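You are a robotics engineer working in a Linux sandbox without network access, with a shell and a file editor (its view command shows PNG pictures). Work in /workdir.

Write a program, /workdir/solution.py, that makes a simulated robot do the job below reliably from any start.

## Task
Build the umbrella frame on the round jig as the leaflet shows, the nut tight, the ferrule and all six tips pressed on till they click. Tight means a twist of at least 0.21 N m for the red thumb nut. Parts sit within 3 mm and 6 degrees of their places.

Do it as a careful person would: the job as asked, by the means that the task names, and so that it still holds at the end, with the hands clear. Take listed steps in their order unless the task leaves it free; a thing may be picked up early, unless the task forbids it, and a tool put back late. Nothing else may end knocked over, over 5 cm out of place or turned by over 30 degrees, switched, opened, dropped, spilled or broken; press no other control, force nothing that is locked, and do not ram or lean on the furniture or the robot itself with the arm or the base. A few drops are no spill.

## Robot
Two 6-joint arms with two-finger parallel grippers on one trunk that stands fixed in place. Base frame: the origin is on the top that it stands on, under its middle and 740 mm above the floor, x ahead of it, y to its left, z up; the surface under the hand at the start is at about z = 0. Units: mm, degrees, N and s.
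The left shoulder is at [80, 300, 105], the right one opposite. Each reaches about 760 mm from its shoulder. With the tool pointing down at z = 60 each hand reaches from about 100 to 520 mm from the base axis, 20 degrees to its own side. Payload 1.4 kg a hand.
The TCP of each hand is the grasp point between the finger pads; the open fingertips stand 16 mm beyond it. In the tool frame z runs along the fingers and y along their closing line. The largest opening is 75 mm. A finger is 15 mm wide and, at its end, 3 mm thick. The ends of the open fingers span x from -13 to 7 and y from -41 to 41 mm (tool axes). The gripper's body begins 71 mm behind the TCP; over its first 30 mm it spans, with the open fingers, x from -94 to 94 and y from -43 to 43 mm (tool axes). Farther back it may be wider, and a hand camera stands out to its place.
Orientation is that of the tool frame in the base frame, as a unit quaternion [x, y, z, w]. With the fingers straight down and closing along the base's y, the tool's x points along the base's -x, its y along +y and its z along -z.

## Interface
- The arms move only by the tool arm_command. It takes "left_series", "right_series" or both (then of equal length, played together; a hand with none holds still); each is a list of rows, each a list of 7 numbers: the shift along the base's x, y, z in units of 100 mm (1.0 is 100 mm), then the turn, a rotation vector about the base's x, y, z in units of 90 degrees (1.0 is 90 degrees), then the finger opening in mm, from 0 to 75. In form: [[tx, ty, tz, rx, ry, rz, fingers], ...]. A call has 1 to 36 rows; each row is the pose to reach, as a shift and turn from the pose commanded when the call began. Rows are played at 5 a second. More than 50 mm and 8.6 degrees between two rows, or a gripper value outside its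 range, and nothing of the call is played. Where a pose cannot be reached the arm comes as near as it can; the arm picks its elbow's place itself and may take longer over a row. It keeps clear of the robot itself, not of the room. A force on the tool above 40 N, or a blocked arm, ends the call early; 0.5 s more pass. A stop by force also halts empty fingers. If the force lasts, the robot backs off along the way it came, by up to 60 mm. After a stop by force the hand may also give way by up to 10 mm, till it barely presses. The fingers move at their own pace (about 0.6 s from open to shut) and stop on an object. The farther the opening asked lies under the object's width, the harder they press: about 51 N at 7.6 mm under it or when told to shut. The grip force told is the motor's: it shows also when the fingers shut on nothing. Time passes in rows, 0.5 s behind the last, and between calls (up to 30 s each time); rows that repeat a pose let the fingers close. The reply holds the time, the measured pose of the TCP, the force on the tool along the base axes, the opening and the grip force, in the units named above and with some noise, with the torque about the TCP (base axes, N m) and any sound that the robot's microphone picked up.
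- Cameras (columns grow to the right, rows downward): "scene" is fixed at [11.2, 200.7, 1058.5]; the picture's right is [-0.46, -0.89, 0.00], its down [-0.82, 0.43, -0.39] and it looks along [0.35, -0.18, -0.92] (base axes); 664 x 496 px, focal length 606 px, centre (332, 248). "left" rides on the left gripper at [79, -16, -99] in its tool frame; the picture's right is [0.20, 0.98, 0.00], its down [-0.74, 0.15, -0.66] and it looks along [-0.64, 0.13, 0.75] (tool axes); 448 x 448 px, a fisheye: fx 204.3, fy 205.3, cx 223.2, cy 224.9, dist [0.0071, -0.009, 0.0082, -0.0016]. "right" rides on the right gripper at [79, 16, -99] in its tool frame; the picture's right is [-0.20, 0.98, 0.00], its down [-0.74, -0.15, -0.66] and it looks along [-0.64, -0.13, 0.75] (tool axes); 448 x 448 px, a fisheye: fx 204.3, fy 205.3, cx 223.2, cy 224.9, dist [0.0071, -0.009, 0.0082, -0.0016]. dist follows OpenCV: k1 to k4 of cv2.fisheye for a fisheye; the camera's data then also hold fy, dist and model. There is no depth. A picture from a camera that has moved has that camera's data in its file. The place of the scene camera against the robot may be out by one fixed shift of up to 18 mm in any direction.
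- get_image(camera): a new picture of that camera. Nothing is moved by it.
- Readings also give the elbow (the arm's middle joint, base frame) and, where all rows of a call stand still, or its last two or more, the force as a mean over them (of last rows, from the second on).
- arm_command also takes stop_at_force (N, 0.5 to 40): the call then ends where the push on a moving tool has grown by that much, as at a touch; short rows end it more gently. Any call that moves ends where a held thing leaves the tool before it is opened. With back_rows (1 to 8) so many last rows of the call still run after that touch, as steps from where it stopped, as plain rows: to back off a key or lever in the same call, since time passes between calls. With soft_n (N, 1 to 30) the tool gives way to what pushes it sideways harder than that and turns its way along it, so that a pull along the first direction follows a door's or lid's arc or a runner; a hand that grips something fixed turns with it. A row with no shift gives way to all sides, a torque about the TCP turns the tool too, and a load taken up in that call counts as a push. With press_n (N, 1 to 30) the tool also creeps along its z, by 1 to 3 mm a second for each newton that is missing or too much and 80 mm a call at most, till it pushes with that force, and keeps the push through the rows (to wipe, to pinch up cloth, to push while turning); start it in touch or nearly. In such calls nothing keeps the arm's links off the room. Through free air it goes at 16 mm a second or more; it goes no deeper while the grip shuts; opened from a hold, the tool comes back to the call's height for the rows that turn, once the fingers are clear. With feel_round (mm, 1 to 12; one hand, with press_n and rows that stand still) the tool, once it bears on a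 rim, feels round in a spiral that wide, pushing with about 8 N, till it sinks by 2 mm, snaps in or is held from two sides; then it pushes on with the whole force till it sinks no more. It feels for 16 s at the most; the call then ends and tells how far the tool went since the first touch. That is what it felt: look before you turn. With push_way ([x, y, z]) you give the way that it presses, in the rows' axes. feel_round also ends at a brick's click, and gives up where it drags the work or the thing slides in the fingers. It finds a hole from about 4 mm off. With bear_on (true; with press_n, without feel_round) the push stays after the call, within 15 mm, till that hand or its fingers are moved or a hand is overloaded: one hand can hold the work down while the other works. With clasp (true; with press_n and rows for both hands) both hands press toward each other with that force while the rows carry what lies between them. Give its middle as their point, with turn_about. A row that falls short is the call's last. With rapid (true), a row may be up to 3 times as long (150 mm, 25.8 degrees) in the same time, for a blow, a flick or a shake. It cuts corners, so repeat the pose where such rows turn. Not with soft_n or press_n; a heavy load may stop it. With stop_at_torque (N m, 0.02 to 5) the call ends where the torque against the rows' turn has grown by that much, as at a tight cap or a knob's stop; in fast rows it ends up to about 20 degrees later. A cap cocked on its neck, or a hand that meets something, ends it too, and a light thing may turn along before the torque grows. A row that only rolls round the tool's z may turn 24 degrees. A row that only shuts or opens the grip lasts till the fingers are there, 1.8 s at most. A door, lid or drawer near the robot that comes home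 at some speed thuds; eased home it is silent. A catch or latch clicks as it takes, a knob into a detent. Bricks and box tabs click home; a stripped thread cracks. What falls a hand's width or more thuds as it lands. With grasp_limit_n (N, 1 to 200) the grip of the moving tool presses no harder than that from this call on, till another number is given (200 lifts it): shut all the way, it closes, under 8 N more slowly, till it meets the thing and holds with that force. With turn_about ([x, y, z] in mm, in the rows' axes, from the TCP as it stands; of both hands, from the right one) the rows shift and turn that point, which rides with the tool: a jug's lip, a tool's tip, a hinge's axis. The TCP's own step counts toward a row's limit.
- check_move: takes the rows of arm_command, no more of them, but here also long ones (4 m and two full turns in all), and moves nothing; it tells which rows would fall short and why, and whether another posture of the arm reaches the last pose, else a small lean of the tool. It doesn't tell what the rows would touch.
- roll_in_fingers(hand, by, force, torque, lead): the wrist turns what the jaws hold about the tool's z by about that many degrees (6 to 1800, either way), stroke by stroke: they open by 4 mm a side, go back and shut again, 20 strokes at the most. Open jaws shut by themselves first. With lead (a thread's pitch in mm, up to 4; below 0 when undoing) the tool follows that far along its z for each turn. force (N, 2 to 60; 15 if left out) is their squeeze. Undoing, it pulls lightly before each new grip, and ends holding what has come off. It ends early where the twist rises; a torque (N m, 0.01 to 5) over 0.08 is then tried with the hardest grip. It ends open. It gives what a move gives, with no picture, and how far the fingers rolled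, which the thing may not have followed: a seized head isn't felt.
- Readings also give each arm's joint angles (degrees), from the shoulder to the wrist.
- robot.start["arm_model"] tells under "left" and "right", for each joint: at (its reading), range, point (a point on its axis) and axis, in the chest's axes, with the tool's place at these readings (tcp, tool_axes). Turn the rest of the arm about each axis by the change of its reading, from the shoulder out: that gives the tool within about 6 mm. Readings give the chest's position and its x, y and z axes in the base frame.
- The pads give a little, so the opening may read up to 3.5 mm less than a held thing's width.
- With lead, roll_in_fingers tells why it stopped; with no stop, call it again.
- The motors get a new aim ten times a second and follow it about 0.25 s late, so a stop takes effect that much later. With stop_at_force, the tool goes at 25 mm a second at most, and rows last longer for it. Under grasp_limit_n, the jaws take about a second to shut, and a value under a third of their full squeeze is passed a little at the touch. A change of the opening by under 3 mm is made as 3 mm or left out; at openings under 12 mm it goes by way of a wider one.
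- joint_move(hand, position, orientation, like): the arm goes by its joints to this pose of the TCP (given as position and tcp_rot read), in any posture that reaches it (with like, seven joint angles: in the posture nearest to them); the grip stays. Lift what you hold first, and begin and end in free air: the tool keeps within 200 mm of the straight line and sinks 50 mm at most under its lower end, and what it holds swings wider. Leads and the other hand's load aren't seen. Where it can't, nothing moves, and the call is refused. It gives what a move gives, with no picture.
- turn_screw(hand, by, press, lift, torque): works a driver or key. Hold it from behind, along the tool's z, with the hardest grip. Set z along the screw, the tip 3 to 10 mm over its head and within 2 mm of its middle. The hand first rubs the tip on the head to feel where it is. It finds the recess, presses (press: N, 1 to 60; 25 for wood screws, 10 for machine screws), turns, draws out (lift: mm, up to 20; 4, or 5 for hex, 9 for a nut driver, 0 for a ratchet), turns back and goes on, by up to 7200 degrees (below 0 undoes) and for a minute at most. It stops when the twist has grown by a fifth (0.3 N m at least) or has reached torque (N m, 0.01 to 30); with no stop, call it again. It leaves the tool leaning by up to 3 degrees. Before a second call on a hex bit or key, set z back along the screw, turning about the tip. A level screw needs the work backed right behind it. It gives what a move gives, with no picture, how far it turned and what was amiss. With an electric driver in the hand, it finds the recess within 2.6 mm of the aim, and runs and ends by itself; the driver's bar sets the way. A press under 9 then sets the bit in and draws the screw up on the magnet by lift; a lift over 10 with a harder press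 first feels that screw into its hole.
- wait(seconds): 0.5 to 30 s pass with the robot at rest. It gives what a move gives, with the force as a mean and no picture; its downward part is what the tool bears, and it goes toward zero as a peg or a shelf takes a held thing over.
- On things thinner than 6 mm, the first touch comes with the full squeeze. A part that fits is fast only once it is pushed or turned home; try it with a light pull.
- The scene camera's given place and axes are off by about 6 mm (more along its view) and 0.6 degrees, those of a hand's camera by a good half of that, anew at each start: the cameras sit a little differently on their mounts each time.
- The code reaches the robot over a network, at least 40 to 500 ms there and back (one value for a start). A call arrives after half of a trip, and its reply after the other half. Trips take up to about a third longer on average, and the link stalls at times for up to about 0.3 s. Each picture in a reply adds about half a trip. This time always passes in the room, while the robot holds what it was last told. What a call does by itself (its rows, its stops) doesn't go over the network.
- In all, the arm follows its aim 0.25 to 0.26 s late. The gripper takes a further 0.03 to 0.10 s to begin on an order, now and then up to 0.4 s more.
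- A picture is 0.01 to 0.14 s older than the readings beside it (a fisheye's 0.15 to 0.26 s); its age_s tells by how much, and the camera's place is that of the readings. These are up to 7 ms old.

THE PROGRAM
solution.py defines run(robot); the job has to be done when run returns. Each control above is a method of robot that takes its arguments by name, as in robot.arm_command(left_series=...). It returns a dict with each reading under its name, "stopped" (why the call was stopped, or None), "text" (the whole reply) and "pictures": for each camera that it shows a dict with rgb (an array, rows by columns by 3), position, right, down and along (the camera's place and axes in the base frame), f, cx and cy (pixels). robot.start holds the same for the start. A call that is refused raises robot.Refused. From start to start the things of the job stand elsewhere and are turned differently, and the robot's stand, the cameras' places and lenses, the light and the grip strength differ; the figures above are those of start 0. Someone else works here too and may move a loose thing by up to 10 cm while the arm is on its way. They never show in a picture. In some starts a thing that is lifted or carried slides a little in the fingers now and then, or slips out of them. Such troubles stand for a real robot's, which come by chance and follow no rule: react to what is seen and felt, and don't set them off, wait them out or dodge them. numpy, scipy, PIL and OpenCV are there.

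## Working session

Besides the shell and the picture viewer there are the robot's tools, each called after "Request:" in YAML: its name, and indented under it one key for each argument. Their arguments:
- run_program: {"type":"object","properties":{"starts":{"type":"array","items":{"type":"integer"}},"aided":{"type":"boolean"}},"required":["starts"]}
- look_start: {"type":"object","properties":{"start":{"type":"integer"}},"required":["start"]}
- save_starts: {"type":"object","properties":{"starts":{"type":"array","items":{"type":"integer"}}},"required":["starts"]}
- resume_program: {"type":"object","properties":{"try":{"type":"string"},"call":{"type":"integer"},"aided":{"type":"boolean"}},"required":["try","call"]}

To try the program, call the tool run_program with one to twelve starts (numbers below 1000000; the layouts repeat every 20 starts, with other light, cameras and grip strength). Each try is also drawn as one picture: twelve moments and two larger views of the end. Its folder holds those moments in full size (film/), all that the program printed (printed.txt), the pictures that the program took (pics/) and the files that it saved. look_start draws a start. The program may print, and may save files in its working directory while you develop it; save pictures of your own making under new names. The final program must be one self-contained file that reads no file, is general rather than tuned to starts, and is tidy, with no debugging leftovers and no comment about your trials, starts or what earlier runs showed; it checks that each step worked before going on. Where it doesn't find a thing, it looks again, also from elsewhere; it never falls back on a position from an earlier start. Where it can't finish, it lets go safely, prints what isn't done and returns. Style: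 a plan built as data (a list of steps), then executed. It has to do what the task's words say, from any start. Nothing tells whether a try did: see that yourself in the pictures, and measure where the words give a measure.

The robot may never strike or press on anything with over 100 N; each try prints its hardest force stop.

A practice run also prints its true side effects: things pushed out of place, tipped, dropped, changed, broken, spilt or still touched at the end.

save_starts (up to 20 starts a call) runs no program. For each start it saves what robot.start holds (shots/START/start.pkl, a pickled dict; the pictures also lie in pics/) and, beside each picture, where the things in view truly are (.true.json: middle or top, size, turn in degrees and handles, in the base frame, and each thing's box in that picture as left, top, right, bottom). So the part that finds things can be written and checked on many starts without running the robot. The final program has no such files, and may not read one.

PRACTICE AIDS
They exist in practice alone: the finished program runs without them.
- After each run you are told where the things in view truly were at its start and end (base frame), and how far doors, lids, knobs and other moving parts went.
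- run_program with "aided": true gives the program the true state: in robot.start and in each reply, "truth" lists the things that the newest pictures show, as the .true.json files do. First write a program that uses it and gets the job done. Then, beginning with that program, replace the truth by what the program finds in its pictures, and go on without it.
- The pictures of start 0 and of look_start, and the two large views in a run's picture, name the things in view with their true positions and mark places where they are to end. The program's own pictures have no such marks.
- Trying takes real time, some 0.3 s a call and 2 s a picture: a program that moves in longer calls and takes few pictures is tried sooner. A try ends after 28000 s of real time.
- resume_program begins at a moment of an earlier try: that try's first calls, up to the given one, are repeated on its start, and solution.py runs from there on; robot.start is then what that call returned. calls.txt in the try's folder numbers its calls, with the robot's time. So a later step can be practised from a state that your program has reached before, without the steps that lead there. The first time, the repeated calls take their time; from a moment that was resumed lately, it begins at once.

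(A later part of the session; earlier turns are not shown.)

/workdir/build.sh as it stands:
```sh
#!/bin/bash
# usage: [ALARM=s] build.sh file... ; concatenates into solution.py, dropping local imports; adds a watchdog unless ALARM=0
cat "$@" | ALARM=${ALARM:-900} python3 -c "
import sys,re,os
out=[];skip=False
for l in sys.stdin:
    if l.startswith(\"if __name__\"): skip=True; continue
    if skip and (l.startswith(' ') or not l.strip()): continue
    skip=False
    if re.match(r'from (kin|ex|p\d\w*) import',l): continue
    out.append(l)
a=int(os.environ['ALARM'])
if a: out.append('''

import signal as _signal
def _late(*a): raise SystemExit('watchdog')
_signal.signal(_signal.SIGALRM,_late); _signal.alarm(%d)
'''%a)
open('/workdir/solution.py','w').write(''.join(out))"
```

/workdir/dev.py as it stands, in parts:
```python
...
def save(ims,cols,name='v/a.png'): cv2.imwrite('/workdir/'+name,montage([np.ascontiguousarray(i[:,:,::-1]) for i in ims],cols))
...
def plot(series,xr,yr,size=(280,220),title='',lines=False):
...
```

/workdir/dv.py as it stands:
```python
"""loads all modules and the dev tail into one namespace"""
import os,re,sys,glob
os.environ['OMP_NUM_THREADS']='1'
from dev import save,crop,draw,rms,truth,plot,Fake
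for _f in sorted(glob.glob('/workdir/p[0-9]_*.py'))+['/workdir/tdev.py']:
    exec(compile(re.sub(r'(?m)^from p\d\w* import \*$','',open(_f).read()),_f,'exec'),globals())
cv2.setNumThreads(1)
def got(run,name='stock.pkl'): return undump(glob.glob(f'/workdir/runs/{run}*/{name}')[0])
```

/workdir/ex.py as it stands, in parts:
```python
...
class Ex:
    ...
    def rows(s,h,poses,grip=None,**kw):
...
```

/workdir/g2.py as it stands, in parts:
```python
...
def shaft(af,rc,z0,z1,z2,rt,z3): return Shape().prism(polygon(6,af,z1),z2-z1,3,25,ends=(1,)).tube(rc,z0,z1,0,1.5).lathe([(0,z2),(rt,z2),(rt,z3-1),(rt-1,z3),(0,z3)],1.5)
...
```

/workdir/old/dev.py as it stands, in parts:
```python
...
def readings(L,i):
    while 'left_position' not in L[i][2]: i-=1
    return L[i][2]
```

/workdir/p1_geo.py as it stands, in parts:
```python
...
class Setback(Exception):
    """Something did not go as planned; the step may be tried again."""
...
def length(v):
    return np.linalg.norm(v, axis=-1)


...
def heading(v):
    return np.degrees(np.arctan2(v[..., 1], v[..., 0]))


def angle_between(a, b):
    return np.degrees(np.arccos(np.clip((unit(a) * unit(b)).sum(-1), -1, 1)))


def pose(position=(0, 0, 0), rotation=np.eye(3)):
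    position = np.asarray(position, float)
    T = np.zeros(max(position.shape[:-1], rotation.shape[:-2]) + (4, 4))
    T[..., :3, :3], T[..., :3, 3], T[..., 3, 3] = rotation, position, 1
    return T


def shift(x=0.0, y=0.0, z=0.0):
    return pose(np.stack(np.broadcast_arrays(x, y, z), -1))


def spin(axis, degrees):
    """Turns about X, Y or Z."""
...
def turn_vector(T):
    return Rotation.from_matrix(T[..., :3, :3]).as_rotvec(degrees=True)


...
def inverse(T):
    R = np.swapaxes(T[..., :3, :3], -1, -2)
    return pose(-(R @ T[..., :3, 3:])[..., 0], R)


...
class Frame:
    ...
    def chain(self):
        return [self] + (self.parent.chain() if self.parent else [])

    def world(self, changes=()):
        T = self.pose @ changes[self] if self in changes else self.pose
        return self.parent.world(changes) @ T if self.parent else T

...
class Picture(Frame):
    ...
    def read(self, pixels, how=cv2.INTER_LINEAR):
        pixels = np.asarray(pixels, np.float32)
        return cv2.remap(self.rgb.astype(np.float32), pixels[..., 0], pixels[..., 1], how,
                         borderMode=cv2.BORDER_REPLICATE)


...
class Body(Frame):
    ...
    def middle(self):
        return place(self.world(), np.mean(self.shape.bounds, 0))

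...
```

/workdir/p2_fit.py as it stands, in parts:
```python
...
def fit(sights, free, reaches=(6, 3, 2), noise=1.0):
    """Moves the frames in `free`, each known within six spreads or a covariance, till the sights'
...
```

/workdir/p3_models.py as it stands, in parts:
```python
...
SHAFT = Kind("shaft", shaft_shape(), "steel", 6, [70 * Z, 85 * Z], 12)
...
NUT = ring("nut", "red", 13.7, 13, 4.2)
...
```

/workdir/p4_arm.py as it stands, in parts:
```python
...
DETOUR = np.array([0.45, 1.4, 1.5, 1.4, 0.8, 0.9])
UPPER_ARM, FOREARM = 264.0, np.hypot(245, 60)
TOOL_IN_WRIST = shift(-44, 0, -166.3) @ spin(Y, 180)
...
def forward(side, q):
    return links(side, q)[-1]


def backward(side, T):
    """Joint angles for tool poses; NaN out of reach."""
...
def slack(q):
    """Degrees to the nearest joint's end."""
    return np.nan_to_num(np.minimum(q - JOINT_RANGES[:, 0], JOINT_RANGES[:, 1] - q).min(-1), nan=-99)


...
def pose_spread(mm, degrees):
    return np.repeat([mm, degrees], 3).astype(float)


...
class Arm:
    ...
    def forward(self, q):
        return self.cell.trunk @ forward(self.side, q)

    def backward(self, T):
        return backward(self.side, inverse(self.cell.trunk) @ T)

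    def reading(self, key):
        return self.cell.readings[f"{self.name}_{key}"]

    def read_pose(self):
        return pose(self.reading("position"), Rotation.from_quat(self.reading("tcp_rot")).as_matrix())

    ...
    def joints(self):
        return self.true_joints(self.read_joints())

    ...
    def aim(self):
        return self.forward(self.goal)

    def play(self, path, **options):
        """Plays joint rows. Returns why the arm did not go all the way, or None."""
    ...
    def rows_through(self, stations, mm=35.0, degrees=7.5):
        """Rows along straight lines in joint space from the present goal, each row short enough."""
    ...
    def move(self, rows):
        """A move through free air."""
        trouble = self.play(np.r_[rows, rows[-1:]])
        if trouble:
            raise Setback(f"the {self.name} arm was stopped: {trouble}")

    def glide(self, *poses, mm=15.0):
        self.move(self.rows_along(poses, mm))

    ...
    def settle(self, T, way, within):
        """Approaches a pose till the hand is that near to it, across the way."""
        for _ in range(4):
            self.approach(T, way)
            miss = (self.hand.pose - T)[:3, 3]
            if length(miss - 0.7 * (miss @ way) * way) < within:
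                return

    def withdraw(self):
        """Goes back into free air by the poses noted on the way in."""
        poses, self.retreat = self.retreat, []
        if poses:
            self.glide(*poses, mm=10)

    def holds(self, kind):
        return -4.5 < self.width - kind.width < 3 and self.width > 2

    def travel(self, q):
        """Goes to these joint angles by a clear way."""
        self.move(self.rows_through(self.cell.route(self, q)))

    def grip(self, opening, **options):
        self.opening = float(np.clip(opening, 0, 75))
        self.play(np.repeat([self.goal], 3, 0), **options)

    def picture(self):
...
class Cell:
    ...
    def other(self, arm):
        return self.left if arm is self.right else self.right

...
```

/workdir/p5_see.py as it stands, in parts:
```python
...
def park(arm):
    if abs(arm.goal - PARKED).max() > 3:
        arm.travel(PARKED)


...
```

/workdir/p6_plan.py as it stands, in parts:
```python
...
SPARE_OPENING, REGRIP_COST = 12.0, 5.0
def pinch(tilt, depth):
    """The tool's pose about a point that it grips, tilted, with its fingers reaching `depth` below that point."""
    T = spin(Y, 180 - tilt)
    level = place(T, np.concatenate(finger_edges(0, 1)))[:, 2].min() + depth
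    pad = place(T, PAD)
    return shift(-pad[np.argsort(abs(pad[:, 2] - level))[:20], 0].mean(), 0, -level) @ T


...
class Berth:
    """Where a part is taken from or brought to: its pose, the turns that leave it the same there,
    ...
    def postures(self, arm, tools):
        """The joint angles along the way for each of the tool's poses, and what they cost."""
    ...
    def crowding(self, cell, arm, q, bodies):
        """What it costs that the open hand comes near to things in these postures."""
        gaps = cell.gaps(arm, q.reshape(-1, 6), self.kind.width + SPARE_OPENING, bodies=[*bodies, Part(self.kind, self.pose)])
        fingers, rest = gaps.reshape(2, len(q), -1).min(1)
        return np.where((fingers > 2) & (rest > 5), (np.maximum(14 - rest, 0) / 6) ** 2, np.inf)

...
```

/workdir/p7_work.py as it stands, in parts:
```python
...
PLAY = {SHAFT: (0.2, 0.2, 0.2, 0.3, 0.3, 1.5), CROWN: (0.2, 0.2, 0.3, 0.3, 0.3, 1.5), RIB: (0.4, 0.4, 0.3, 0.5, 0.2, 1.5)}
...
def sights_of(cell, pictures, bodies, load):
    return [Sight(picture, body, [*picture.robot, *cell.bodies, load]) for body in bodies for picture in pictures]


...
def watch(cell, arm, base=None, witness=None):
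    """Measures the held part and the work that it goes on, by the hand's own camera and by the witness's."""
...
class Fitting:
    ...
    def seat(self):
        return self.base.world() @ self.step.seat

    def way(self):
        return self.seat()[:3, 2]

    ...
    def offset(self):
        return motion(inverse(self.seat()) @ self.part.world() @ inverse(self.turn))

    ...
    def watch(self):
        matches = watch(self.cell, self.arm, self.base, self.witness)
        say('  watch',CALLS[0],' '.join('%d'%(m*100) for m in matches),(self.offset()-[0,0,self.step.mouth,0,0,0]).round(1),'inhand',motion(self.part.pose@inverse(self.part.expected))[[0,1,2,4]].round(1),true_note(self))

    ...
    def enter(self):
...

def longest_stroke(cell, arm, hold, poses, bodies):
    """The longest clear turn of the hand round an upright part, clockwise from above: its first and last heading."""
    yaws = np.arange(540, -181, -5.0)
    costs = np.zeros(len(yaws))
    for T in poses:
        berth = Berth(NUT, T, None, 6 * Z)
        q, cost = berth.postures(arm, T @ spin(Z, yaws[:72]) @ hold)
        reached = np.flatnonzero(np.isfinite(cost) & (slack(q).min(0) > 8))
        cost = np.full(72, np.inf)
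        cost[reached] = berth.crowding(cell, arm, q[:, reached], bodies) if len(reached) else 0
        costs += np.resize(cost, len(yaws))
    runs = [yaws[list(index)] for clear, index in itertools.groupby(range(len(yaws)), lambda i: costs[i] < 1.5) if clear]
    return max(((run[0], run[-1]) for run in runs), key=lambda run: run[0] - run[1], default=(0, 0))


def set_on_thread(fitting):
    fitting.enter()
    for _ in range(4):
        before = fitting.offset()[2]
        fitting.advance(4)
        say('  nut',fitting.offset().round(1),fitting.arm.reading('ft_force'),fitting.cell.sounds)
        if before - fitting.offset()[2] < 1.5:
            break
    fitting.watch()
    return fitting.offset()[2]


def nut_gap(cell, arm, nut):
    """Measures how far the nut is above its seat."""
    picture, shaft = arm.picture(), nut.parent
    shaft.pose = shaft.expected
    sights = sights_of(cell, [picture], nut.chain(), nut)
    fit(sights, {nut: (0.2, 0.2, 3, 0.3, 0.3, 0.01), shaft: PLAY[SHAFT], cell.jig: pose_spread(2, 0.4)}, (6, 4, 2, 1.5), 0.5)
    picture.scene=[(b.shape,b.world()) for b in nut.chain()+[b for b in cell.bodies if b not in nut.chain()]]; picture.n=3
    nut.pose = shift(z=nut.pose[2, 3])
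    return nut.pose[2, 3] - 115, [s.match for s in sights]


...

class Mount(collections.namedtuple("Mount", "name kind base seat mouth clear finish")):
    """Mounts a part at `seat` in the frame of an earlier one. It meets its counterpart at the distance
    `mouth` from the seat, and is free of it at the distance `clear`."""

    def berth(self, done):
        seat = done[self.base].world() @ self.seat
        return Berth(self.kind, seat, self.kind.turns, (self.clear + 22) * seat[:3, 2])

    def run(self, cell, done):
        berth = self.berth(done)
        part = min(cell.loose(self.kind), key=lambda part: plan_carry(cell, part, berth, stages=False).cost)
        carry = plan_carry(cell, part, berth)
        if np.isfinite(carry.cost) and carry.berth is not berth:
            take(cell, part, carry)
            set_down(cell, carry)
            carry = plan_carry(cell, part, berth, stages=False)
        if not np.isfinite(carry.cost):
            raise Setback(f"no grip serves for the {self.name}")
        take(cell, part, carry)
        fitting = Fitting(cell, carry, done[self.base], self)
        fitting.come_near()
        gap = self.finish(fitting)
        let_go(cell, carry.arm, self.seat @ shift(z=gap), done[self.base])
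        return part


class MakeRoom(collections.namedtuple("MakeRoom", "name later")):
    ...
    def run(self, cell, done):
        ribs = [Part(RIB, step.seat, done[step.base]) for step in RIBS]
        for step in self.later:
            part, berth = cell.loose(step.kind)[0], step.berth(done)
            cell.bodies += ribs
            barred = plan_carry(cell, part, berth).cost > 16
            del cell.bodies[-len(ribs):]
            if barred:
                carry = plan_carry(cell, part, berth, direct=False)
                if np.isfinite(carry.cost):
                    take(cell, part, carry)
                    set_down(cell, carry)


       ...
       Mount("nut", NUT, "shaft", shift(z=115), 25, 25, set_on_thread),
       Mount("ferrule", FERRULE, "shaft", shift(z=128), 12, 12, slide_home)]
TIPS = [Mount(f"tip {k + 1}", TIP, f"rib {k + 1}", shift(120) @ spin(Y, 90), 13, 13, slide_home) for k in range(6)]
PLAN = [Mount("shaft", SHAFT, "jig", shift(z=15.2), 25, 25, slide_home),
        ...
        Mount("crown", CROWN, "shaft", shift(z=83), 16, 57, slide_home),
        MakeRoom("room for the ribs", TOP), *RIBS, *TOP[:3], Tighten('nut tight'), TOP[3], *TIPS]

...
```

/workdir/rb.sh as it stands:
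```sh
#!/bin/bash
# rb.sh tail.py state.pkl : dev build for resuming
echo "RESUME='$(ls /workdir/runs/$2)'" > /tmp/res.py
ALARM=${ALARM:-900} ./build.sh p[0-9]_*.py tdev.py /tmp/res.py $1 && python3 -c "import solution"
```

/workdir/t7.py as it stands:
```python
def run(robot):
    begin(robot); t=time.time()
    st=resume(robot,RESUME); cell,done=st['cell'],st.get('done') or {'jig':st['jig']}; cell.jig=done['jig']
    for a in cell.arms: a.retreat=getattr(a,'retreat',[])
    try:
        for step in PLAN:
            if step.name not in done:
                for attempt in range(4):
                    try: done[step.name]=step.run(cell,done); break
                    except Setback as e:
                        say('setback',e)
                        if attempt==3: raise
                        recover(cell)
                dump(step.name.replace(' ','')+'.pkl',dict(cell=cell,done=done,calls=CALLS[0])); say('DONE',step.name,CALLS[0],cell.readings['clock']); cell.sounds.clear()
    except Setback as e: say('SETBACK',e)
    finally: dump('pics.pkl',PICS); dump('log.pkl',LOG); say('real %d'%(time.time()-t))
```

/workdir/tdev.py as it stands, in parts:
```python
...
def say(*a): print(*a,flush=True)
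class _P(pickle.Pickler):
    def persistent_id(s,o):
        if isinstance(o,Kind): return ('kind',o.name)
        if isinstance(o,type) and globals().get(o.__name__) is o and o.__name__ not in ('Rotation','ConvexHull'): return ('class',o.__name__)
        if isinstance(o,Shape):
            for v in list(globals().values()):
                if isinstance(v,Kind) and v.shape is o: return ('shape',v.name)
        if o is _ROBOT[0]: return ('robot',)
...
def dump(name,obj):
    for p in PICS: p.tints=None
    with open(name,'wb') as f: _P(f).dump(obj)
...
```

Request:
resume_program:
  try: "027_start0"
  call: 548

```text
start 0: the program ran to its end; ended at 1406 s after 43 calls; force stops 0; side effects: rs nut is still touched; picture: runs/029_start0/film.png
truly, at the start (base frame, mm): umbrella shaft middle [473.0, 346.0, 81.0], turned -92.0 degrees; black runner middle [571.0, 433.0, 16.0], turned -175.0 degrees; cream spacer middle [139.0, 198.0, 10.0], turned 159.0 degrees; white crown middle [288.0, 211.0, 8.0], turned -165.0 degrees; black rib middle [367.0, -299.0, 20.0], turned 109.0 degrees; black rib middle [404.0, -290.0, 20.0], turned 109.0 degrees; black rib middle [441.0, -280.0, 20.0], turned 109.0 degrees; black rib middle [475.0, -262.0, 20.0], turned 109.0 degrees; black rib middle [512.0, -253.0, 20.0], turned 109.0 degrees; black rib middle [549.0, -244.0, 20.0], turned 109.0 degrees; black cover middle [184.0, 13.0, 4.0], turned -19.0 degrees; blue washer middle [481.0, -116.0, 4.0], turned -67.0 degrees; yellow tip middle [473.0, 301.0, 16.0], turned -92.0 degrees; yellow tip middle [471.0, 268.0, 16.0], turned -92.0 degrees; yellow tip middle [470.0, 235.0, 16.0], turned -92.0 degrees; yellow tip middle [469.0, 202.0, 16.0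], turned -92.0 degrees
truly, at the end (base frame, mm): umbrella shaft middle [360.0, -50.0, 85.0], turned -157.0 degrees; black runner middle [360.0, -50.0, 62.0], turned 100.0 degrees; cream spacer middle [360.0, -50.0, 88.0], turned 92.0 degrees; white crown middle [360.0, -50.0, 106.0], turned 141.0 degrees; black rib middle [292.0, -4.0, 111.0], turned 154.0 degrees; black rib middle [286.0, -86.0, 112.0], turned -146.0 degrees; black rib middle [433.0, -14.0, 111.0], turned 33.0 degrees; black rib middle [354.0, -132.0, 112.0], turned -85.0 degrees; black rib middle [366.0, 32.0, 111.0], turned 93.0 degrees; black rib middle [428.0, -96.0, 111.0], turned -26.0 degrees; black cover middle [360.0, -50.0, 118.0], turned -28.0 degrees; blue washer middle [359.0, -50.0, 126.0], turned -102.0 degrees; yellow tip middle [472.0, 300.0, 16.0], turned -92.0 degrees; yellow tip middle [471.0, 267.0, 16.0], turned -92.0 degrees; yellow tip middle [469.0, 234.0, 16.0], turned -92.0 degrees; yellow tip middle [468.0, 201.0, 16.0], turned -92.0 degrees
e [] turned 99.5
1 491 gap 1.35 [0.94 0.78 0.87] [-1.  -0.3 -0.3  0.1  0.1 -0.1] 26.7 [-0.01, -0.05, 0.04] [-0.03, -0.09, 0.08] [-1.1, -2.3, -2.1] None [] turned 99.3
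2 496 gap 1.04 [0.97 0.89 0.85] [-0.9 -0.2 -1.4  0.2  0.   0. ] 25.9 [-0.01, 0.0, -0.01] [0.02, -0.03, 0.06] [-1.4, -2.4, 1.0] None [] turned 99.5
3 501 gap 0.75 [0.91 0.72 0.86] [-1.4 -0.5 -1.6  0.1 -0.   0.2] 26.6 [-0.02, -0.02, -0.01] [0.02, -0.03, 0.11] [-3.4, -5.2, -0.8] None [] turned 99.5
4 506 gap 0.33 [0.93 0.78 0.86] [-0.8 -0.7 -1.3  0.  -0.2  0. ] 26.7 [0.02, 0.01, -0.01] [-0.15, -0.02, 0.27] [2.1, 0.6, 3.7] None [] turned 98.7
5 511 gap 0.00 [0.88 0.83 0.82] [-1.8 -0.  -0.4  0.2 -0.  -0.1] 26.6 [0.0, -0.03, 0.0] [-0.07, 0.08, 0.12] [-1.2, 0.6, -1.0] stopped in row 7 (right hand): the torque grew by the amount asked; the commanded pose is now the measured one [] turned 14.7
clock: 1385.6
left_position: [298.9, 361.2, 275.4]
left_tcp_rot: [-0.143, 0.953, 0.028, 0.267]
left_ft_force: [-0.6, 0.0, 0.8]
left_moment: [-0.01, -0.01, 0.03]
left_grip_width: 39.8
left_grasp_force: 0.0
left_joint angles: [-14.8, -14.7, 0.0, 83.8, 79.9, 89.9, 2.3]
left_elbow: [13.8, 287.9, 360.0]
right_position: [360.6, -53.2, 151.7]
right_tcp_rot: [0.693, -0.646, -0.234, -0.218]
right_ft_force: [-1.2, 0.6, -1.0]
right_moment: [-0.07, 0.08, 0.12]
right_grip_width: 26.6
right_grasp_force: 51.1
right_joint angles: [30.7, 13.0, 0.0, 86.5, 61.6, 57.2, -57.7]
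right_elbow: [128.0, -259.0, 362.1]
right joints allow a turn about the tool's z of: [180.0, -60.0]
chest position: [-0.1, 0.2, 105.1]
chest axes: [[1.0, 0.0, 0.0], [0.0, 1.0, 0.0], [0.0, 0.0, 1.0]]
stopped in row 7 (right hand): the torque grew by the amount asked; the commanded pose is now the measured one
1 512 1.1 [-0.15, 0.06, 0.27] [1.6, 0.9, 2.3] []
2 513 2.5 [-0.16, -0.04, 0.32] [1.5, 0.2, 1.0] []
3 514 4.4 [-0.14, -0.02, 0.34] [1.4, 0.1, 1.5] []
4 515 6.6 [-0.23, 0.03, 0.45] [4.1, 0.9, 4.2] []
5 516 8.9 [-0.16, 0.12, 0.38] [1.2, -0.5, 0.9] []
6 517 10.5 [-0.17, 0.13, 0.44] [2.2, -0.1, 2.0] []
7 518 12.1 [-0.18, 0.15, 0.52] [-0.5, -2.7, -0.1] []
8 519 14.3 [-0.11, 0.15, 0.52] [2.0, 0.4, 1.1] []
9 520 15.9 [0.03, 0.08, 0.52] [0.6, -1.0, -0.7] []
10 521 17.7 [0.07, 0.1, 0.56] [2.0, -0.6, 1.1] []
11 522 19.6 [0.03, 0.16, 0.59] [3.1, -0.4, 1.3] []
12 523 21.3 [-0.02, 0.08, 0.62] [3.2, -0.3, 2.1] []
13 524 23.4 [0.0, 0.0, 0.59] [1.5, 0.0, 2.4] []
14 525 25.8 [-0.03, 0.16, 0.61] [2.7, -0.6, 2.1] []
15 526 27.6 [-0.12, 0.16, 0.58] [2.5, 0.8, 0.8] []
real 201
```

```bash
cd /workdir; cat > k2.py <<'E'
from dv import *
def jac(s,q):
    T=forward(s,q); T2=forward(s,q+0.01*np.eye(6))
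    return np.c_[(T2-T)[:,:3,3]/1000,np.radians(turn_vector(T2@inverse(T)))].T/np.radians(0.01)
D=[]
for run in sys.argv[1:]:
    last={}
    for n,c,args,r in got(run,'log.pkl'):
        if c!='arm_command': continue
        h='left' if 'left_series' in args else 'right'; s=1 if h=='right' else -1; rows=np.array(args[h+'_series'])
        T=pose(r[h+'_position'],Rotation.from_quat(r[h+'_tcp_rot']).as_matrix()); q=backward(s,T); tau=jac(s,q).T@np.r_[r[h+'_ft_force'],r[h+'_moment']]
        if h in last and not r['stopped'] and 'press_n' not in args and np.abs(rows[-1,:3]).max()<.15 and np.abs(rows[-1,3:6]).max()<.1:
            T0,q0,tau0=last[h]; C=pose(T0[:3,3]+rows[-1,:3]*100,Rotation.from_rotvec(rows[-1,3:6]*90,degrees=True).as_matrix()@T0[:3,:3])
            D.append(np.c_[backward(s,C)-q,tau-tau0])
        last[h]=T,q,tau
D=np.array(D); D=D[np.isfinite(D).all((1,2))]; print(len(D)); ims=[]
for j in range(6):
    x,y=D[:,j].T; k=np.linalg.svd(np.c_[x/x.std(),y/y.std()])[2][0]; print(j,'corr %.2f'%np.corrcoef(x,y)[0,1],'Nm/deg %.3f  Nm/rad %.0f'%(k[1]/k[0]*y.std()/x.std(),57.3*k[1]/k[0]*y.std()/x.std()),'%.3f'%((x@y)/(x@x)))
    ims.append(plot([(x,y)],(-2.5,2.5),(-3.5,3.5) if j<3 else (-1,1),title=str(j)))
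save(ims,3)
E
rm -f v/a.png; python3 k2.py 022 023 024 026 027 029
```

```text
164
0 corr 0.05 Nm/deg 5.604  Nm/rad 321 0.215
1 corr -0.16 Nm/deg -2.551  Nm/rad -146 -0.384
2 corr -0.37 Nm/deg -2.332  Nm/rad -134 -0.905
3 corr 0.11 Nm/deg 1.964  Nm/rad 113 0.243
4 corr -0.10 Nm/deg -1.102  Nm/rad -63 -0.083
5 corr -0.22 Nm/deg -0.524  Nm/rad -30 -0.107
```

View /workdir/v/a.png

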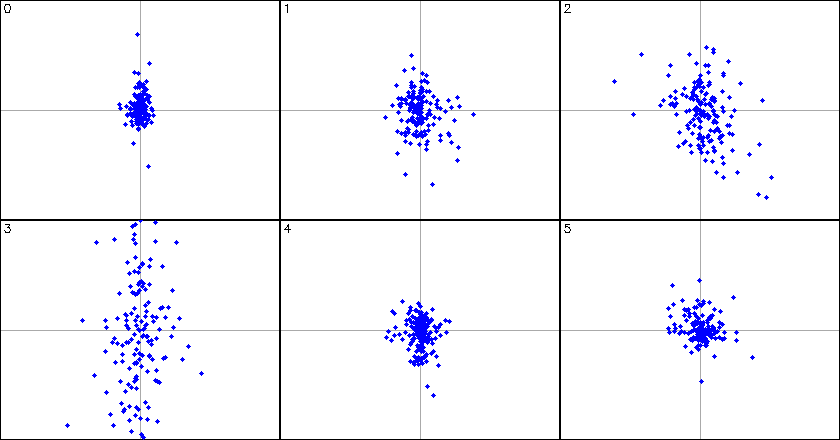

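```bash
cd /workdir; python3 - <<'E'
s=open('p7_work.py').read()
a=s.index('def longest_stroke('); b=s.index('def set_on_thread(')
s=s[:a]+s[b:]
a=s.index('def nut_gap('); b=s.index('class Mount(')
s=s[:a]+'''def press_on(fitting):
    cell, arm = fitting.cell, fitting.arm
    fitting.enter()
    dump('entered.pkl',dict(cell=cell,fitting=fitting,calls=CALLS[0]))
    for k in range(12):
        arm.glide(pose(-4 * fitting.way()) @ arm.aim(), mm=2)
        say(' ',CALLS[0],fitting.offset().round(1),(arm.goal-arm.joints()).round(1),arm.reading('ft_force'),arm.reading('moment'),cell.sounds)
        if cell.sounds or length(arm.reading('ft_force'))>30: break
    say(cell.readings['text'][-300:])
    fitting.watch()
    raise SystemExit


def longest_stroke(cell, arm, hold, poses, bodies):
    """The longest clear turn of the hand round the nut at these poses, clockwise from above: its first and last heading."""
    yaws, costs = np.arange(0, -360, -5.0), np.zeros(72)
    for T in poses:
        berth = Berth(NUT, T, None, 6 * Z)
        q, cost = berth.postures(arm, T @ spin(Z, yaws) @ hold)
        costs[np.isinf(cost) | (slack(q).min(0) < 8)] = np.inf
        if np.isfinite(costs).any():
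            costs[np.isfinite(costs)] += berth.crowding(cell, arm, q[:, np.isfinite(costs)], bodies)
    runs = [list(run) for clear, run in itertools.groupby(range(144), lambda i: costs[i % 72] < 1.5) if clear]
    run = max(runs, key=len, default=[0])
    return -5.0 * run[0], -5.0 * run[-1]


def nut_height(cell, arm, nut):
    """Measures how high the nut is on the shaft."""
    sights = sights_of(cell, [arm.picture()], nut.chain(), nut)
    nut.parent.pose = nut.parent.expected
    fit(sights, {nut: (0.2, 0.2, 2, 0.3, 0.3, 0.01), nut.parent: PLAY[SHAFT], cell.jig: pose_spread(2, 0.4)}, (6, 4, 2, 1.5), 0.5)
    if sights[0].match < 0.45:
        raise Setback("the nut does not show on the shaft")
    nut.pose = nut.expected = shift(z=nut.pose[2, 3])
    return nut.pose[2, 3]


class Tighten(collections.namedtuple("Tighten", "name nut height torque")):
    """Turns the nut down, stroke by stroke, till it is at that height on the shaft and twice resists with that torque."""

    def run(self, cell, done):
        nut, options = done[self.nut], []
        bodies, low = [body for body in cell.bodies if body is not nut], nut.parent.world() @ shift(z=self.height)
        for arm, tilt in itertools.product(cell.arms, range(0, 49, 6)):
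            hold = pose(NUT.holds[0]) @ pinch(tilt, 5.5)
            first, last = longest_stroke(cell, arm, hold, [nut.world(), low], bodies)
            options.append((first - last - tilt / 2, arm, hold, first, last))
        _, arm, hold, first, last = max(options, key=lambda option: option[0])
        say('  strokes',arm.name,first,last,angle_between(hold[:3,2],-Z))
        if first - last < 30:
            raise Setback("there is no room to turn the nut")

        def tool(yaw):
            return nut.world() @ spin(Z, yaw) @ hold

        def arc(start, end, step):
            return arm.backward(tool(np.linspace(start, end, int(abs(end - start) / step) + 2)[1:]))

        park(cell.other(arm))
        arm.opening, stops = NUT.width + SPARE_OPENING, 0
        arm.travel(arm.backward(shift(z=40) @ tool(first)))
        nut_height(cell, arm, nut)
        arm.retreat = [shift(z=40) @ tool(first)]
        arm.settle(shift(z=12) @ tool(first), Z, 1.2)
        arm.glide(tool(first), mm=3)
        for _ in range(int(5000 / (first - last))):
            gap = nut_height(cell, arm, nut) - self.height
            arm.grip(0)
            if not arm.holds(NUT):
                raise Setback("the grip on the nut failed")
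            stop = arm.play(arc(first, last, 3 if gap < 1 else 7)[:36], stop_at_torque=self.torque)
            say('  stroke',CALLS[0],'gap %.2f'%gap,arm.reading('moment'),arm.reading('ft_force'),stop and stop[:18],cell.sounds)
            stops = stops + 1 if stop and "torque" in stop and gap < 1 else 0
            arm.grip(NUT.width + SPARE_OPENING)
            arm.retreat = [shift(z=40) @ arm.aim()]
            if stops == 2:
                return arm.withdraw()
            arm.move(arc(first - (first + 20 - heading((inverse(nut.world()) @ arm.aim() @ inverse(hold))[:, 0])) % 360 + 20, first, 7.5))
            arm.retreat = [shift(z=40) @ arm.aim()]
        raise Setback("the nut does not get tight")


'''+s[b:]
s=s.replace("Tighten('nut tight')",'Tighten("nut tight", "nut", 115, 0.3)').replace("12, 12, slide_home)]","12, 12, press_on)]").replace("13, 13, slide_home)","13, 13, press_on)")
open('p7_work.py','w').write(s)
s=open('tdev.py').read()
s=s.replace("        if isinstance(o,Shape):","        if type(o).__name__=='function' and globals().get(o.__name__) is o: return ('class',o.__name__)\n        if isinstance(o,Shape):")
open('tdev.py','w').write(s)
s=open('t7.py').read()
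s=s.replace("    try:\n        for step","    if 'nut' in done and 'nut tight' not in done and CALLS[0]==483: done['nut'].pose=shift(z=117); CALLS[0]=548\n    try:\n        for step")
open('t7.py','w').write(s)
E
ALARM=1500 ./rb.sh t7.py 027_start0/nut.pkl
```

```text
(no output)
```

Request:
resume_program:
  try: "027_start0"
  call: 548

```text
start 0: the program ran to its end; ended at 1464 s after 66 calls; force stops 0; side effects: rs ferrule is still touched; picture: runs/030_start0/film.png
truly, at the start (base frame, mm): umbrella shaft middle [473.0, 346.0, 81.0], turned -92.0 degrees; black runner middle [571.0, 433.0, 16.0], turned -175.0 degrees; cream spacer middle [139.0, 198.0, 10.0], turned 159.0 degrees; white crown middle [288.0, 211.0, 8.0], turned -165.0 degrees; black rib middle [367.0, -299.0, 20.0], turned 109.0 degrees; black rib middle [404.0, -290.0, 20.0], turned 109.0 degrees; black rib middle [441.0, -280.0, 20.0], turned 109.0 degrees; black rib middle [475.0, -262.0, 20.0], turned 109.0 degrees; black rib middle [512.0, -253.0, 20.0], turned 109.0 degrees; black rib middle [549.0, -244.0, 20.0], turned 109.0 degrees; black cover middle [184.0, 13.0, 4.0], turned -19.0 degrees; blue washer middle [481.0, -116.0, 4.0], turned -67.0 degrees; yellow tip middle [473.0, 301.0, 16.0], turned -92.0 degrees; yellow tip middle [471.0, 268.0, 16.0], turned -92.0 degrees; yellow tip middle [470.0, 235.0, 16.0], turned -92.0 degrees; yellow tip middle [469.0, 202.0, 16.0], turned -92.0 degrees
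truly, at the end (base frame, mm): umbrella shaft middle [363.0, -48.0, 85.0], turned -150.0 degrees; black runner middle [362.0, -48.0, 62.0], turned 106.0 degrees; cream spacer middle [363.0, -48.0, 88.0], turned 98.0 degrees; white crown middle [364.0, -47.0, 106.0], turned 147.0 degrees; black rib middle [293.0, -5.0, 109.0], turned -110.0 degrees; black rib middle [291.0, -85.0, 110.0], turned 26.0 degrees; black rib middle [437.0, -10.0, 109.0], turned 23.0 degrees; black rib middle [358.0, -128.0, 109.0], turned 96.0 degrees; black rib middle [365.0, 35.0, 109.0], turned 132.0 degrees; black rib middle [431.0, -94.0, 109.0], turned -120.0 degrees; black cover middle [364.0, -47.0, 118.0], turned -23.0 degrees; blue washer middle [366.0, -46.0, 126.0], turned 82.0 degrees; yellow tip middle [472.0, 300.0, 16.0], turned -92.0 degrees; yellow tip middle [471.0, 267.0, 16.0], turned -92.0 degrees; yellow tip middle [469.0, 234.0, 16.0], turned -92.0 degrees; yellow tip middle [468.0, 201.0, 16.0], turned -92.0 degrees
  []
  stroke 580 gap -0.37 [-0.01, -0.04, 0.01] [-2.2, -0.9, -1.9] stopped in row 4 ( []
DONE nut tight 582 1397.7
take ferrule right 584 match 1.00 [-0.4 -3.4  1.8 -4.6  0.  -0.2]
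  miss [-0.9 -0.1  0.7  0.  -0.1 -0.1] width 14.1 F [-0.1, -0.9, 2.6]
  witness 80 0.85 -> 0.24 1 [33. 42. 37. 71. 66. 10.] [-17.  90.  95.]
  first tilt 57 [ 38. -15. 120.  19.  84.  -4.]
  watch 593 97 67 75 88 89 80 [-2.3 -0.5 16.  -0.2  0.4 -0.6] inhand [-0.7  0.1 -1.5  1. ] 
  watch 596 84 75 100 75 87 86 [-0.4  0.9  3.  -0.4  2.1  0.3] inhand [-1.3 -0.  -1.8  2.9] 
  enter [-0.2 -0.2 -8.1 -0.2  0.   0.1] [0.0, 0.4, 0.7] []
  watch 600 89 62 12 0 83 86 [ 1.  -0.  -8.3  0.1 -2.4 -0. ] inhand [-1.1  0.  -1.3  0.5] 
  601 [ 2.7  0.5  2.2  0.2 -2.9 -0.2] [-0.  -0.   0.2  0.2 -0.2 -0.1] [0.0, 0.0, 1.8] [-0.03, 0.03, 0.0] []
  602 [ 4.4  0.8  2.2  0.3 -3.6 -0.1] [ 0.   0.1  0.5  0.5 -0.  -0. ] [0.3, -0.2, 2.8] [-0.02, 0.06, -0.02] []
  603 [ 5.7  1.3  2.   0.3 -4.1 -0. ] [-0.   0.3  0.8  0.5 -0.1 -0. ] [-0.9, -1.0, 4.2] [-0.06, 0.07, 0.03] []
  604 [ 5.8  1.3  1.8  0.5 -4.9  0. ] [ 0.   0.9  0.7  0.9  0.  -0. ] [-2.0, -1.7, 5.0] [-0.04, 0.07, 0.01] []
  605 [ 6.8  1.   1.9  0.6 -5.3 -0. ] [ 0.1  1.1  1.1  0.6  0.1 -0. ] [-3.7, -2.9, 6.0] [-0.06, 0.08, 0.0] []
  606 [ 7.2  1.2  1.7  0.6 -5.8  0. ] [0.1 1.5 1.3 0.6 0.1 0. ] [-4.2, -3.9, 6.8] [-0.12, 0.07, 0.01] []
  607 [ 8.5  0.9  1.1  0.7 -6.5 -0.1] [ 0.2  1.8  1.3  1.   0.1 -0.1] [-4.9, -4.3, 7.9] [-0.11, 0.1, -0.01] []
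  608 [ 9.1  1.9  0.7  0.9 -7.1  0. ] [ 0.   2.1  1.4  1.2  0.1 -0.1] [-5.8, -5.0, 9.2] [-0.08, 0.11, -0.02] []
  609 [ 9.7  1.6  0.5  0.9 -7.6 -0. ] [ 0.1  2.5  1.6  1.1  0.1 -0.1] [-7.4, -6.6, 8.8] [-0.13, 0.06, -0.06] []
  610 [10.5  2.2 -0.   1.2 -8.2  0.1] [ 0.2  2.8  1.6  1.4  0.4 -0.1] [-9.0, -8.1, 11.5] [-0.06, 0.12, -0.03] []
  611 [11.   2.7 -1.2  1.3 -8.7  0.3] [ 0.2  3.2  1.6  1.6  0.6 -0.1] [-9.7, -8.7, 12.0] [-0.06, 0.07, -0.01] []
  612 [11.6  2.3 -3.4  1.3 -8.7  0.1] [ 0.2  3.2  2.   1.1  0.4 -0.1] [-10.9, -10.0, 11.4] [-0.05, 0.05, -0.07] []
: 14.1
right_grasp_force: 28.7
right_joint angles: [37.1, -16.6, 0.0, 134.9, -4.8, 82.8, -2.2]
right_elbow: [16.1, -332.9, 358.0]
right joints allow a turn about the tool's z of: [120.0, -120.0]
chest position: [-0.1, 0.2, 105.1]
chest axes: [[1.0, 0.0, 0.0002], [0.0, 1.0, 0.0], [-0.0002, 0.0, 1.0]]
  SLID [  0.8   0.3  -0.9  -0.  -18.6  -0.1] 0.56 0.65
  watch 614 94 59 14 0 44 85 [ 15.4   3.7 -14.8   6.4 -26.8   0.5] inhand [-0.3  0.1  0.1  0.6] 
real 250
```

```bash
cd /workdir; head -9 runs/030_start0/printed.txt | cut -c1-150; cat > k3.py <<'E'
from dv import *
def jac(s,q):
    T=forward(s,q); T2=forward(s,q+0.01*np.eye(6))
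    return np.c_[(T2-T)[:,:3,3]/1000,np.radians(turn_vector(T2@inverse(T)))].T/np.radians(0.01)
run,a,b=sys.argv[1],int(sys.argv[2]),int(sys.argv[3]); C=None; D=[]
for n,c,args,r in got(run,'log.pkl'):
    if c!='arm_command' or not a<=n<=b: continue
    h='left' if 'left_series' in args else 'right'; s=1 if h=='right' else -1; rows=np.array(args[h+'_series'])
    T=pose(r[h+'_position'],Rotation.from_quat(r[h+'_tcp_rot']).as_matrix()); q=backward(s,T); tau=-jac(s,q).T@np.r_[r[h+'_ft_force'],r[h+'_moment']]
    C=T if C is None else pose(C[:3,3]+rows[-1,:3]*100,Rotation.from_rotvec(rows[-1,3:6]*90,degrees=True).as_matrix()@C[:3,:3])
    D.append(np.c_[backward(s,C)-q,tau]); print(n,D[-1][:,0],D[-1][:,1],r[h+'_grasp_force'])
D=np.array(D)
for j in range(6):
    x,y=D[:,j].T; print(j,'corr %.2f'%np.corrcoef(x,y)[0,1],'Nm/rad %.0f'%(57.3*np.polyfit(x,y,1)[0]))
E
python3 k3.py 030 597 612; python3 k3.py 029 511 526 | tail -9
```

```text
  strokes right -280.0 -420.0 29.999999999999993
  stroke 555 gap 1.25 [0.1, 0.09, 0.13] [2.6, 2.1, 1.6] None []
  stroke 560 gap 0.95 [0.01, 0.03, 0.07] [-0.6, -0.3, -1.0] None []
  stroke 565 gap 0.53 [0.02, -0.02, 0.1] [-3.2, -3.7, 0.4] None []
  stroke 570 gap 0.20 [0.03, -0.04, 0.12] [-2.2, -0.4, 0.9] None []
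  stroke 575 gap -0.18 [0.07, 0.02, 0.09] [0.1, -0.6, -0.1] stopped in row 23  []
  stroke 580 gap -0.37 [-0.01, -0.04, 0.01] [-2.2, -0.9, -1.9] stopped in row 4 ( []
DONE nut tight 582 1397.7
take ferrule right 584 match 1.00 [-0.4 -3.4  1.8 -4.6  0.  -0.2]
597 [0. 0. 0. 0. 0. 0.] [0.07 0.54 0.67 0.27 0.01 0.01] 28.7
598 [ 0.09 -0.02  0.1  -0.19  0.01  0.09] [-0.13  0.2   0.32  0.13  0.06 -0.  ] 29.3
601 [-0.01 -0.01  0.22  0.24 -0.16 -0.1 ] [ 0.    0.61  0.74  0.29  0.01 -0.  ] 29.2
602 [ 0.03  0.15  0.48  0.51 -0.03 -0.05] [ 0.15  0.95  1.19  0.49 -0.04 -0.02] 29.0
603 [-0.04  0.28  0.86  0.53 -0.08 -0.02] [0.04 1.53 1.5  0.51 0.04 0.01] 28.8
604 [ 0.02  0.86  0.71  0.86  0.04 -0.02] [-0.    1.91  1.62  0.49  0.07 -0.03] 29.1
605 [ 0.14  1.1   1.13  0.65  0.13 -0.03] [-0.06  2.38  1.64  0.36  0.11 -0.04] 28.8
606 [0.11 1.47 1.33 0.59 0.13 0.01] [0.1  2.71 1.78 0.36 0.04 0.02] 28.9
607 [ 0.15  1.77  1.34  1.    0.06 -0.06] [ 0.07  3.15  2.1   0.47  0.07 -0.02] 29.0
608 [ 0.05  2.13  1.4   1.19  0.09 -0.09] [ 0.06  3.7   2.47  0.6   0.1  -0.05] 30.0
609 [ 0.11  2.5   1.58  1.17  0.11 -0.1 ] [ 0.18  3.7   1.87  0.25  0.02 -0.  ] 29.3
610 [ 0.19  2.85  1.63  1.41  0.4  -0.12] [ 0.2   4.82  2.65  0.52  0.11 -0.08] 29.4
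611 [ 0.2   3.16  1.63  1.6   0.57 -0.11] [ 0.18  5.08  2.72  0.57  0.14 -0.05] 28.3
612 [ 0.21  3.25  2.02  1.13  0.44 -0.13] [ 0.33  4.95  2.09  0.23  0.05 -0.06] 28.7
0 corr 0.52 Nm/rad 42
1 corr 0.99 Nm/rad 79
2 corr 0.90 Nm/rad 59
3 corr 0.59 Nm/rad 9
4 corr 0.62 Nm/rad 8
5 corr 0.63 Nm/rad 18
524 [ 0.3  -0.38  0.57 -0.46  1.54  2.64] [-0.22  0.82  1.09  0.5   0.23  0.53] 50.9
525 [ 0.03 -0.04  0.07  0.22  1.1   2.06] [0.24 0.53 0.99 0.47 0.08 0.52] 50.9
526 [ 0.2  -0.21  0.29  0.04  1.36  2.27] [-0.2  -0.03  0.62  0.43  0.16  0.48] 50.5
0 corr 0.04 Nm/rad 7
1 corr -0.54 Nm/rad -81
2 corr 0.51 Nm/rad 75
3 corr -0.32 Nm/rad -24
4 corr 0.25 Nm/rad 4
5 corr 0.92 Nm/rad 11
```

```bash
cd /workdir; python3 - <<'E'
def sub(f,a,b,n=1):
    s=open(f).read(); assert s.count(a)>=1,(f,a); open(f,'w').write(s.replace(a,b) if n==0 else s.replace(a,b,n))
sub('p4_arm.py','''UPPER_ARM, FOREARM''','''STIFFNESS = np.array([80, 80, 80, 10, 10, 10]) * 1000 * np.radians(1)  # N mm per degree
UPPER_ARM, FOREARM''')
sub('p4_arm.py','''    def read_pose(self):''','''    def strain(self, q, point, force):
        """How far past q the soft joints have to be aimed for the hand to exert that force at that point."""
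        held = inverse(self.forward(q)) @ np.append(point, 1)
        levers = (self.forward(q[..., None, :] + 0.01 * np.eye(6)) @ held[..., None, :, None])[..., :3, 0] - point
        return levers @ force / np.radians(0.01) / STIFFNESS

    def read_pose(self):''')
s=open('p7_work.py').read()
a=s.index('def press_on('); b=s.index('def longest_stroke(')
s=s[:a]+'''def press_on(fitting):
    cell, arm, way = fitting.cell, fitting.arm, fitting.way()
    fitting.enter()
    dump('entered.pkl',dict(cell=cell,fitting=fitting,calls=CALLS[0]))
    start, cell.sounds = arm.aim(), []
    for force in range(4, 34, 3):
        q = arm.backward(pose((arm.hand.pose - start)[:3, 3] @ way * way) @ start)
        rows = arm.rows_through([q + arm.strain(q, fitting.part.middle(), -force * way)], 15, 2)
        stop = arm.play(np.r_[rows, rows[-1:]])
        say(' ',force,CALLS[0],fitting.offset().round(1),(arm.goal-arm.joints()).round(1),fitting.seat()[:3,:3].T@arm.reading('ft_force'),cell.sounds,stop)
        if cell.sounds or stop or length(fitting.offset()[:2])>9: break
    say(cell.readings['text'][-200:])
    q = arm.backward(pose((arm.hand.pose - start)[:3, 3] @ way * way) @ start)
    arm.move(arm.rows_through([q], 20, 4))
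    fitting.watch()
    if not cell.sounds: raise SystemExit
    return 0


'''+s[b:]
open('p7_work.py','w').write(s)
s=open('t7.py').read()
s=s.replace("    if 'nut' in done and 'nut tight' not in done and CALLS[0]==483: done['nut'].pose=shift(z=117); CALLS[0]=548\n","    if CALLS[0]==582: cell.right.grip(cell.right.opening,grasp_limit_n=200)\n")
open('t7.py','w').write(s)
E
ALARM=1500 ./rb.sh t7.py 030_start0/nuttight.pkl
```

```text
(no output)
```

Request:
resume_program:
  try: "030_start0"
  call: 582

```text
start 0: the program ran to its end; ended at 1455 s after 27 calls; force stops 0; side effects: rs ferrule is still touched; picture: runs/031_start0/film.png
truly, at the start (base frame, mm): umbrella shaft middle [473.0, 346.0, 81.0], turned -92.0 degrees; black runner middle [571.0, 433.0, 16.0], turned -175.0 degrees; cream spacer middle [139.0, 198.0, 10.0], turned 159.0 degrees; white crown middle [288.0, 211.0, 8.0], turned -165.0 degrees; black rib middle [367.0, -299.0, 20.0], turned 109.0 degrees; black rib middle [404.0, -290.0, 20.0], turned 109.0 degrees; black rib middle [441.0, -280.0, 20.0], turned 109.0 degrees; black rib middle [475.0, -262.0, 20.0], turned 109.0 degrees; black rib middle [512.0, -253.0, 20.0], turned 109.0 degrees; black rib middle [549.0, -244.0, 20.0], turned 109.0 degrees; black cover middle [184.0, 13.0, 4.0], turned -19.0 degrees; blue washer middle [481.0, -116.0, 4.0], turned -67.0 degrees; yellow tip middle [473.0, 301.0, 16.0], turned -92.0 degrees; yellow tip middle [471.0, 268.0, 16.0], turned -92.0 degrees; yellow tip middle [470.0, 235.0, 16.0], turned -92.0 degrees; yellow tip middle [469.0, 202.0, 16.0], turned -92.0 degrees
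truly, at the end (base frame, mm): umbrella shaft middle [360.0, -50.0, 85.0], turned -150.0 degrees; black runner middle [360.0, -50.0, 62.0], turned 106.0 degrees; cream spacer middle [360.0, -50.0, 88.0], turned 98.0 degrees; white crown middle [360.0, -50.0, 106.0], turned 147.0 degrees; black rib middle [291.0, -6.0, 109.0], turned 93.0 degrees; black rib middle [287.0, -88.0, 109.0], turned 171.0 degrees; black rib middle [433.0, -12.0, 109.0], turned 88.0 degrees; black rib middle [356.0, -132.0, 109.0], turned -54.0 degrees; black rib middle [364.0, 32.0, 109.0], turned 28.0 degrees; black rib middle [429.0, -94.0, 109.0], turned 23.0 degrees; black cover middle [359.0, -51.0, 118.0], turned -22.0 degrees; blue washer middle [360.0, -50.0, 126.0], turned 82.0 degrees; yellow tip middle [472.0, 300.0, 16.0], turned -92.0 degrees; yellow tip middle [471.0, 267.0, 16.0], turned -92.0 degrees; yellow tip middle [469.0, 234.0, 16.0], turned -92.0 degrees; yellow tip middle [468.0, 201.0, 16.0], turned -92.0 degrees
take ferrule right 585 match 1.00 [-0.3 -3.3  1.6 -4.2  0.  -0.2]
  miss [-0.6 -0.2  1.2  0.  -0.4 -0.1] width 13.9 F [-0.2, -0.6, 2.8]
  witness 80 0.82 -> 0.23 4 [26. 26. 76. 62. 61. 54.] [-43.  78. 108.]
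  first tilt 57 [ 37. -15. 120.  19.  84.  -4.]
  watch 594 82 76 65 93 87 85 [-3.4 -1.6 13.8 -0.1  0.4 -0.2] inhand [ 0.2 -0.  -1.6  0.8] 
  watch 597 89 80 92 87 87 85 [ 0.6  0.7  5.3 -0.2  0.8 -0.2] inhand [-0.3 -0.  -1.5  1.4] 
  enter [ 0.5  0.6 -7.8  0.  -0.   0.2] [-0.2, -0.8, 1.0] []
  watch 601 87 56 25 0 84 87 [ 1.4  0.5 -7.7  0.6 -1.7  0.2] inhand [ 0.   0.1 -1.4 -0.4] 
  4 602 [ 0.8 -1.   1.3  0.6 -1.4 -0. ] [0.2 0.8 1.  4.7 0.4 0. ] [-3.35  0.8   0.7 ] [] None
  7 603 [ 0.1  0.1  0.3  0.5 -1.6 -0. ] [-0.1  1.9  1.9  7.9  0.2 -0. ] [-1.91 -1.09  7.1 ] [] None
  10 604 [-0.2 -0.9 -1.1  0.5 -1.5  0. ] [ 0.2  2.7  2.9 11.   0.6  0.1] [ 0.78  1.15 12.  ] [] None
  13 605 [-1.4 -0.5 -4.3  0.5 -0.8 -0. ] [ 0.1  3.3  4.  13.6  0.6 -0. ] [-0.06 -0.09 12.3 ] [] None
  16 606 [ 4.8  0.1  5.2  0.8 -3.7 -0.1] [0. 0. 0. 0. 0. 0.] [-1.86  0.39  0.9 ] [] stopped in row 4 (right hand): the arm was blocked; the commanded pose is now the measured one
ition: [-0.1, 0.2, 105.1]
chest axes: [[1.0, 0.0, 0.0], [0.0, 1.0, 0.0], [0.0, 0.0, 1.0]]
stops so far: 1
stopped in row 4 (right hand): the arm was blocked; the commanded pose is now the measured one
  watch 609 93 62 0 0 85 85 [ 1.7 -0.2 -9.4  0.3 -1.6  0. ] inhand [-0.6 -0.1 -0.5 -0.6] 
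real 57
```

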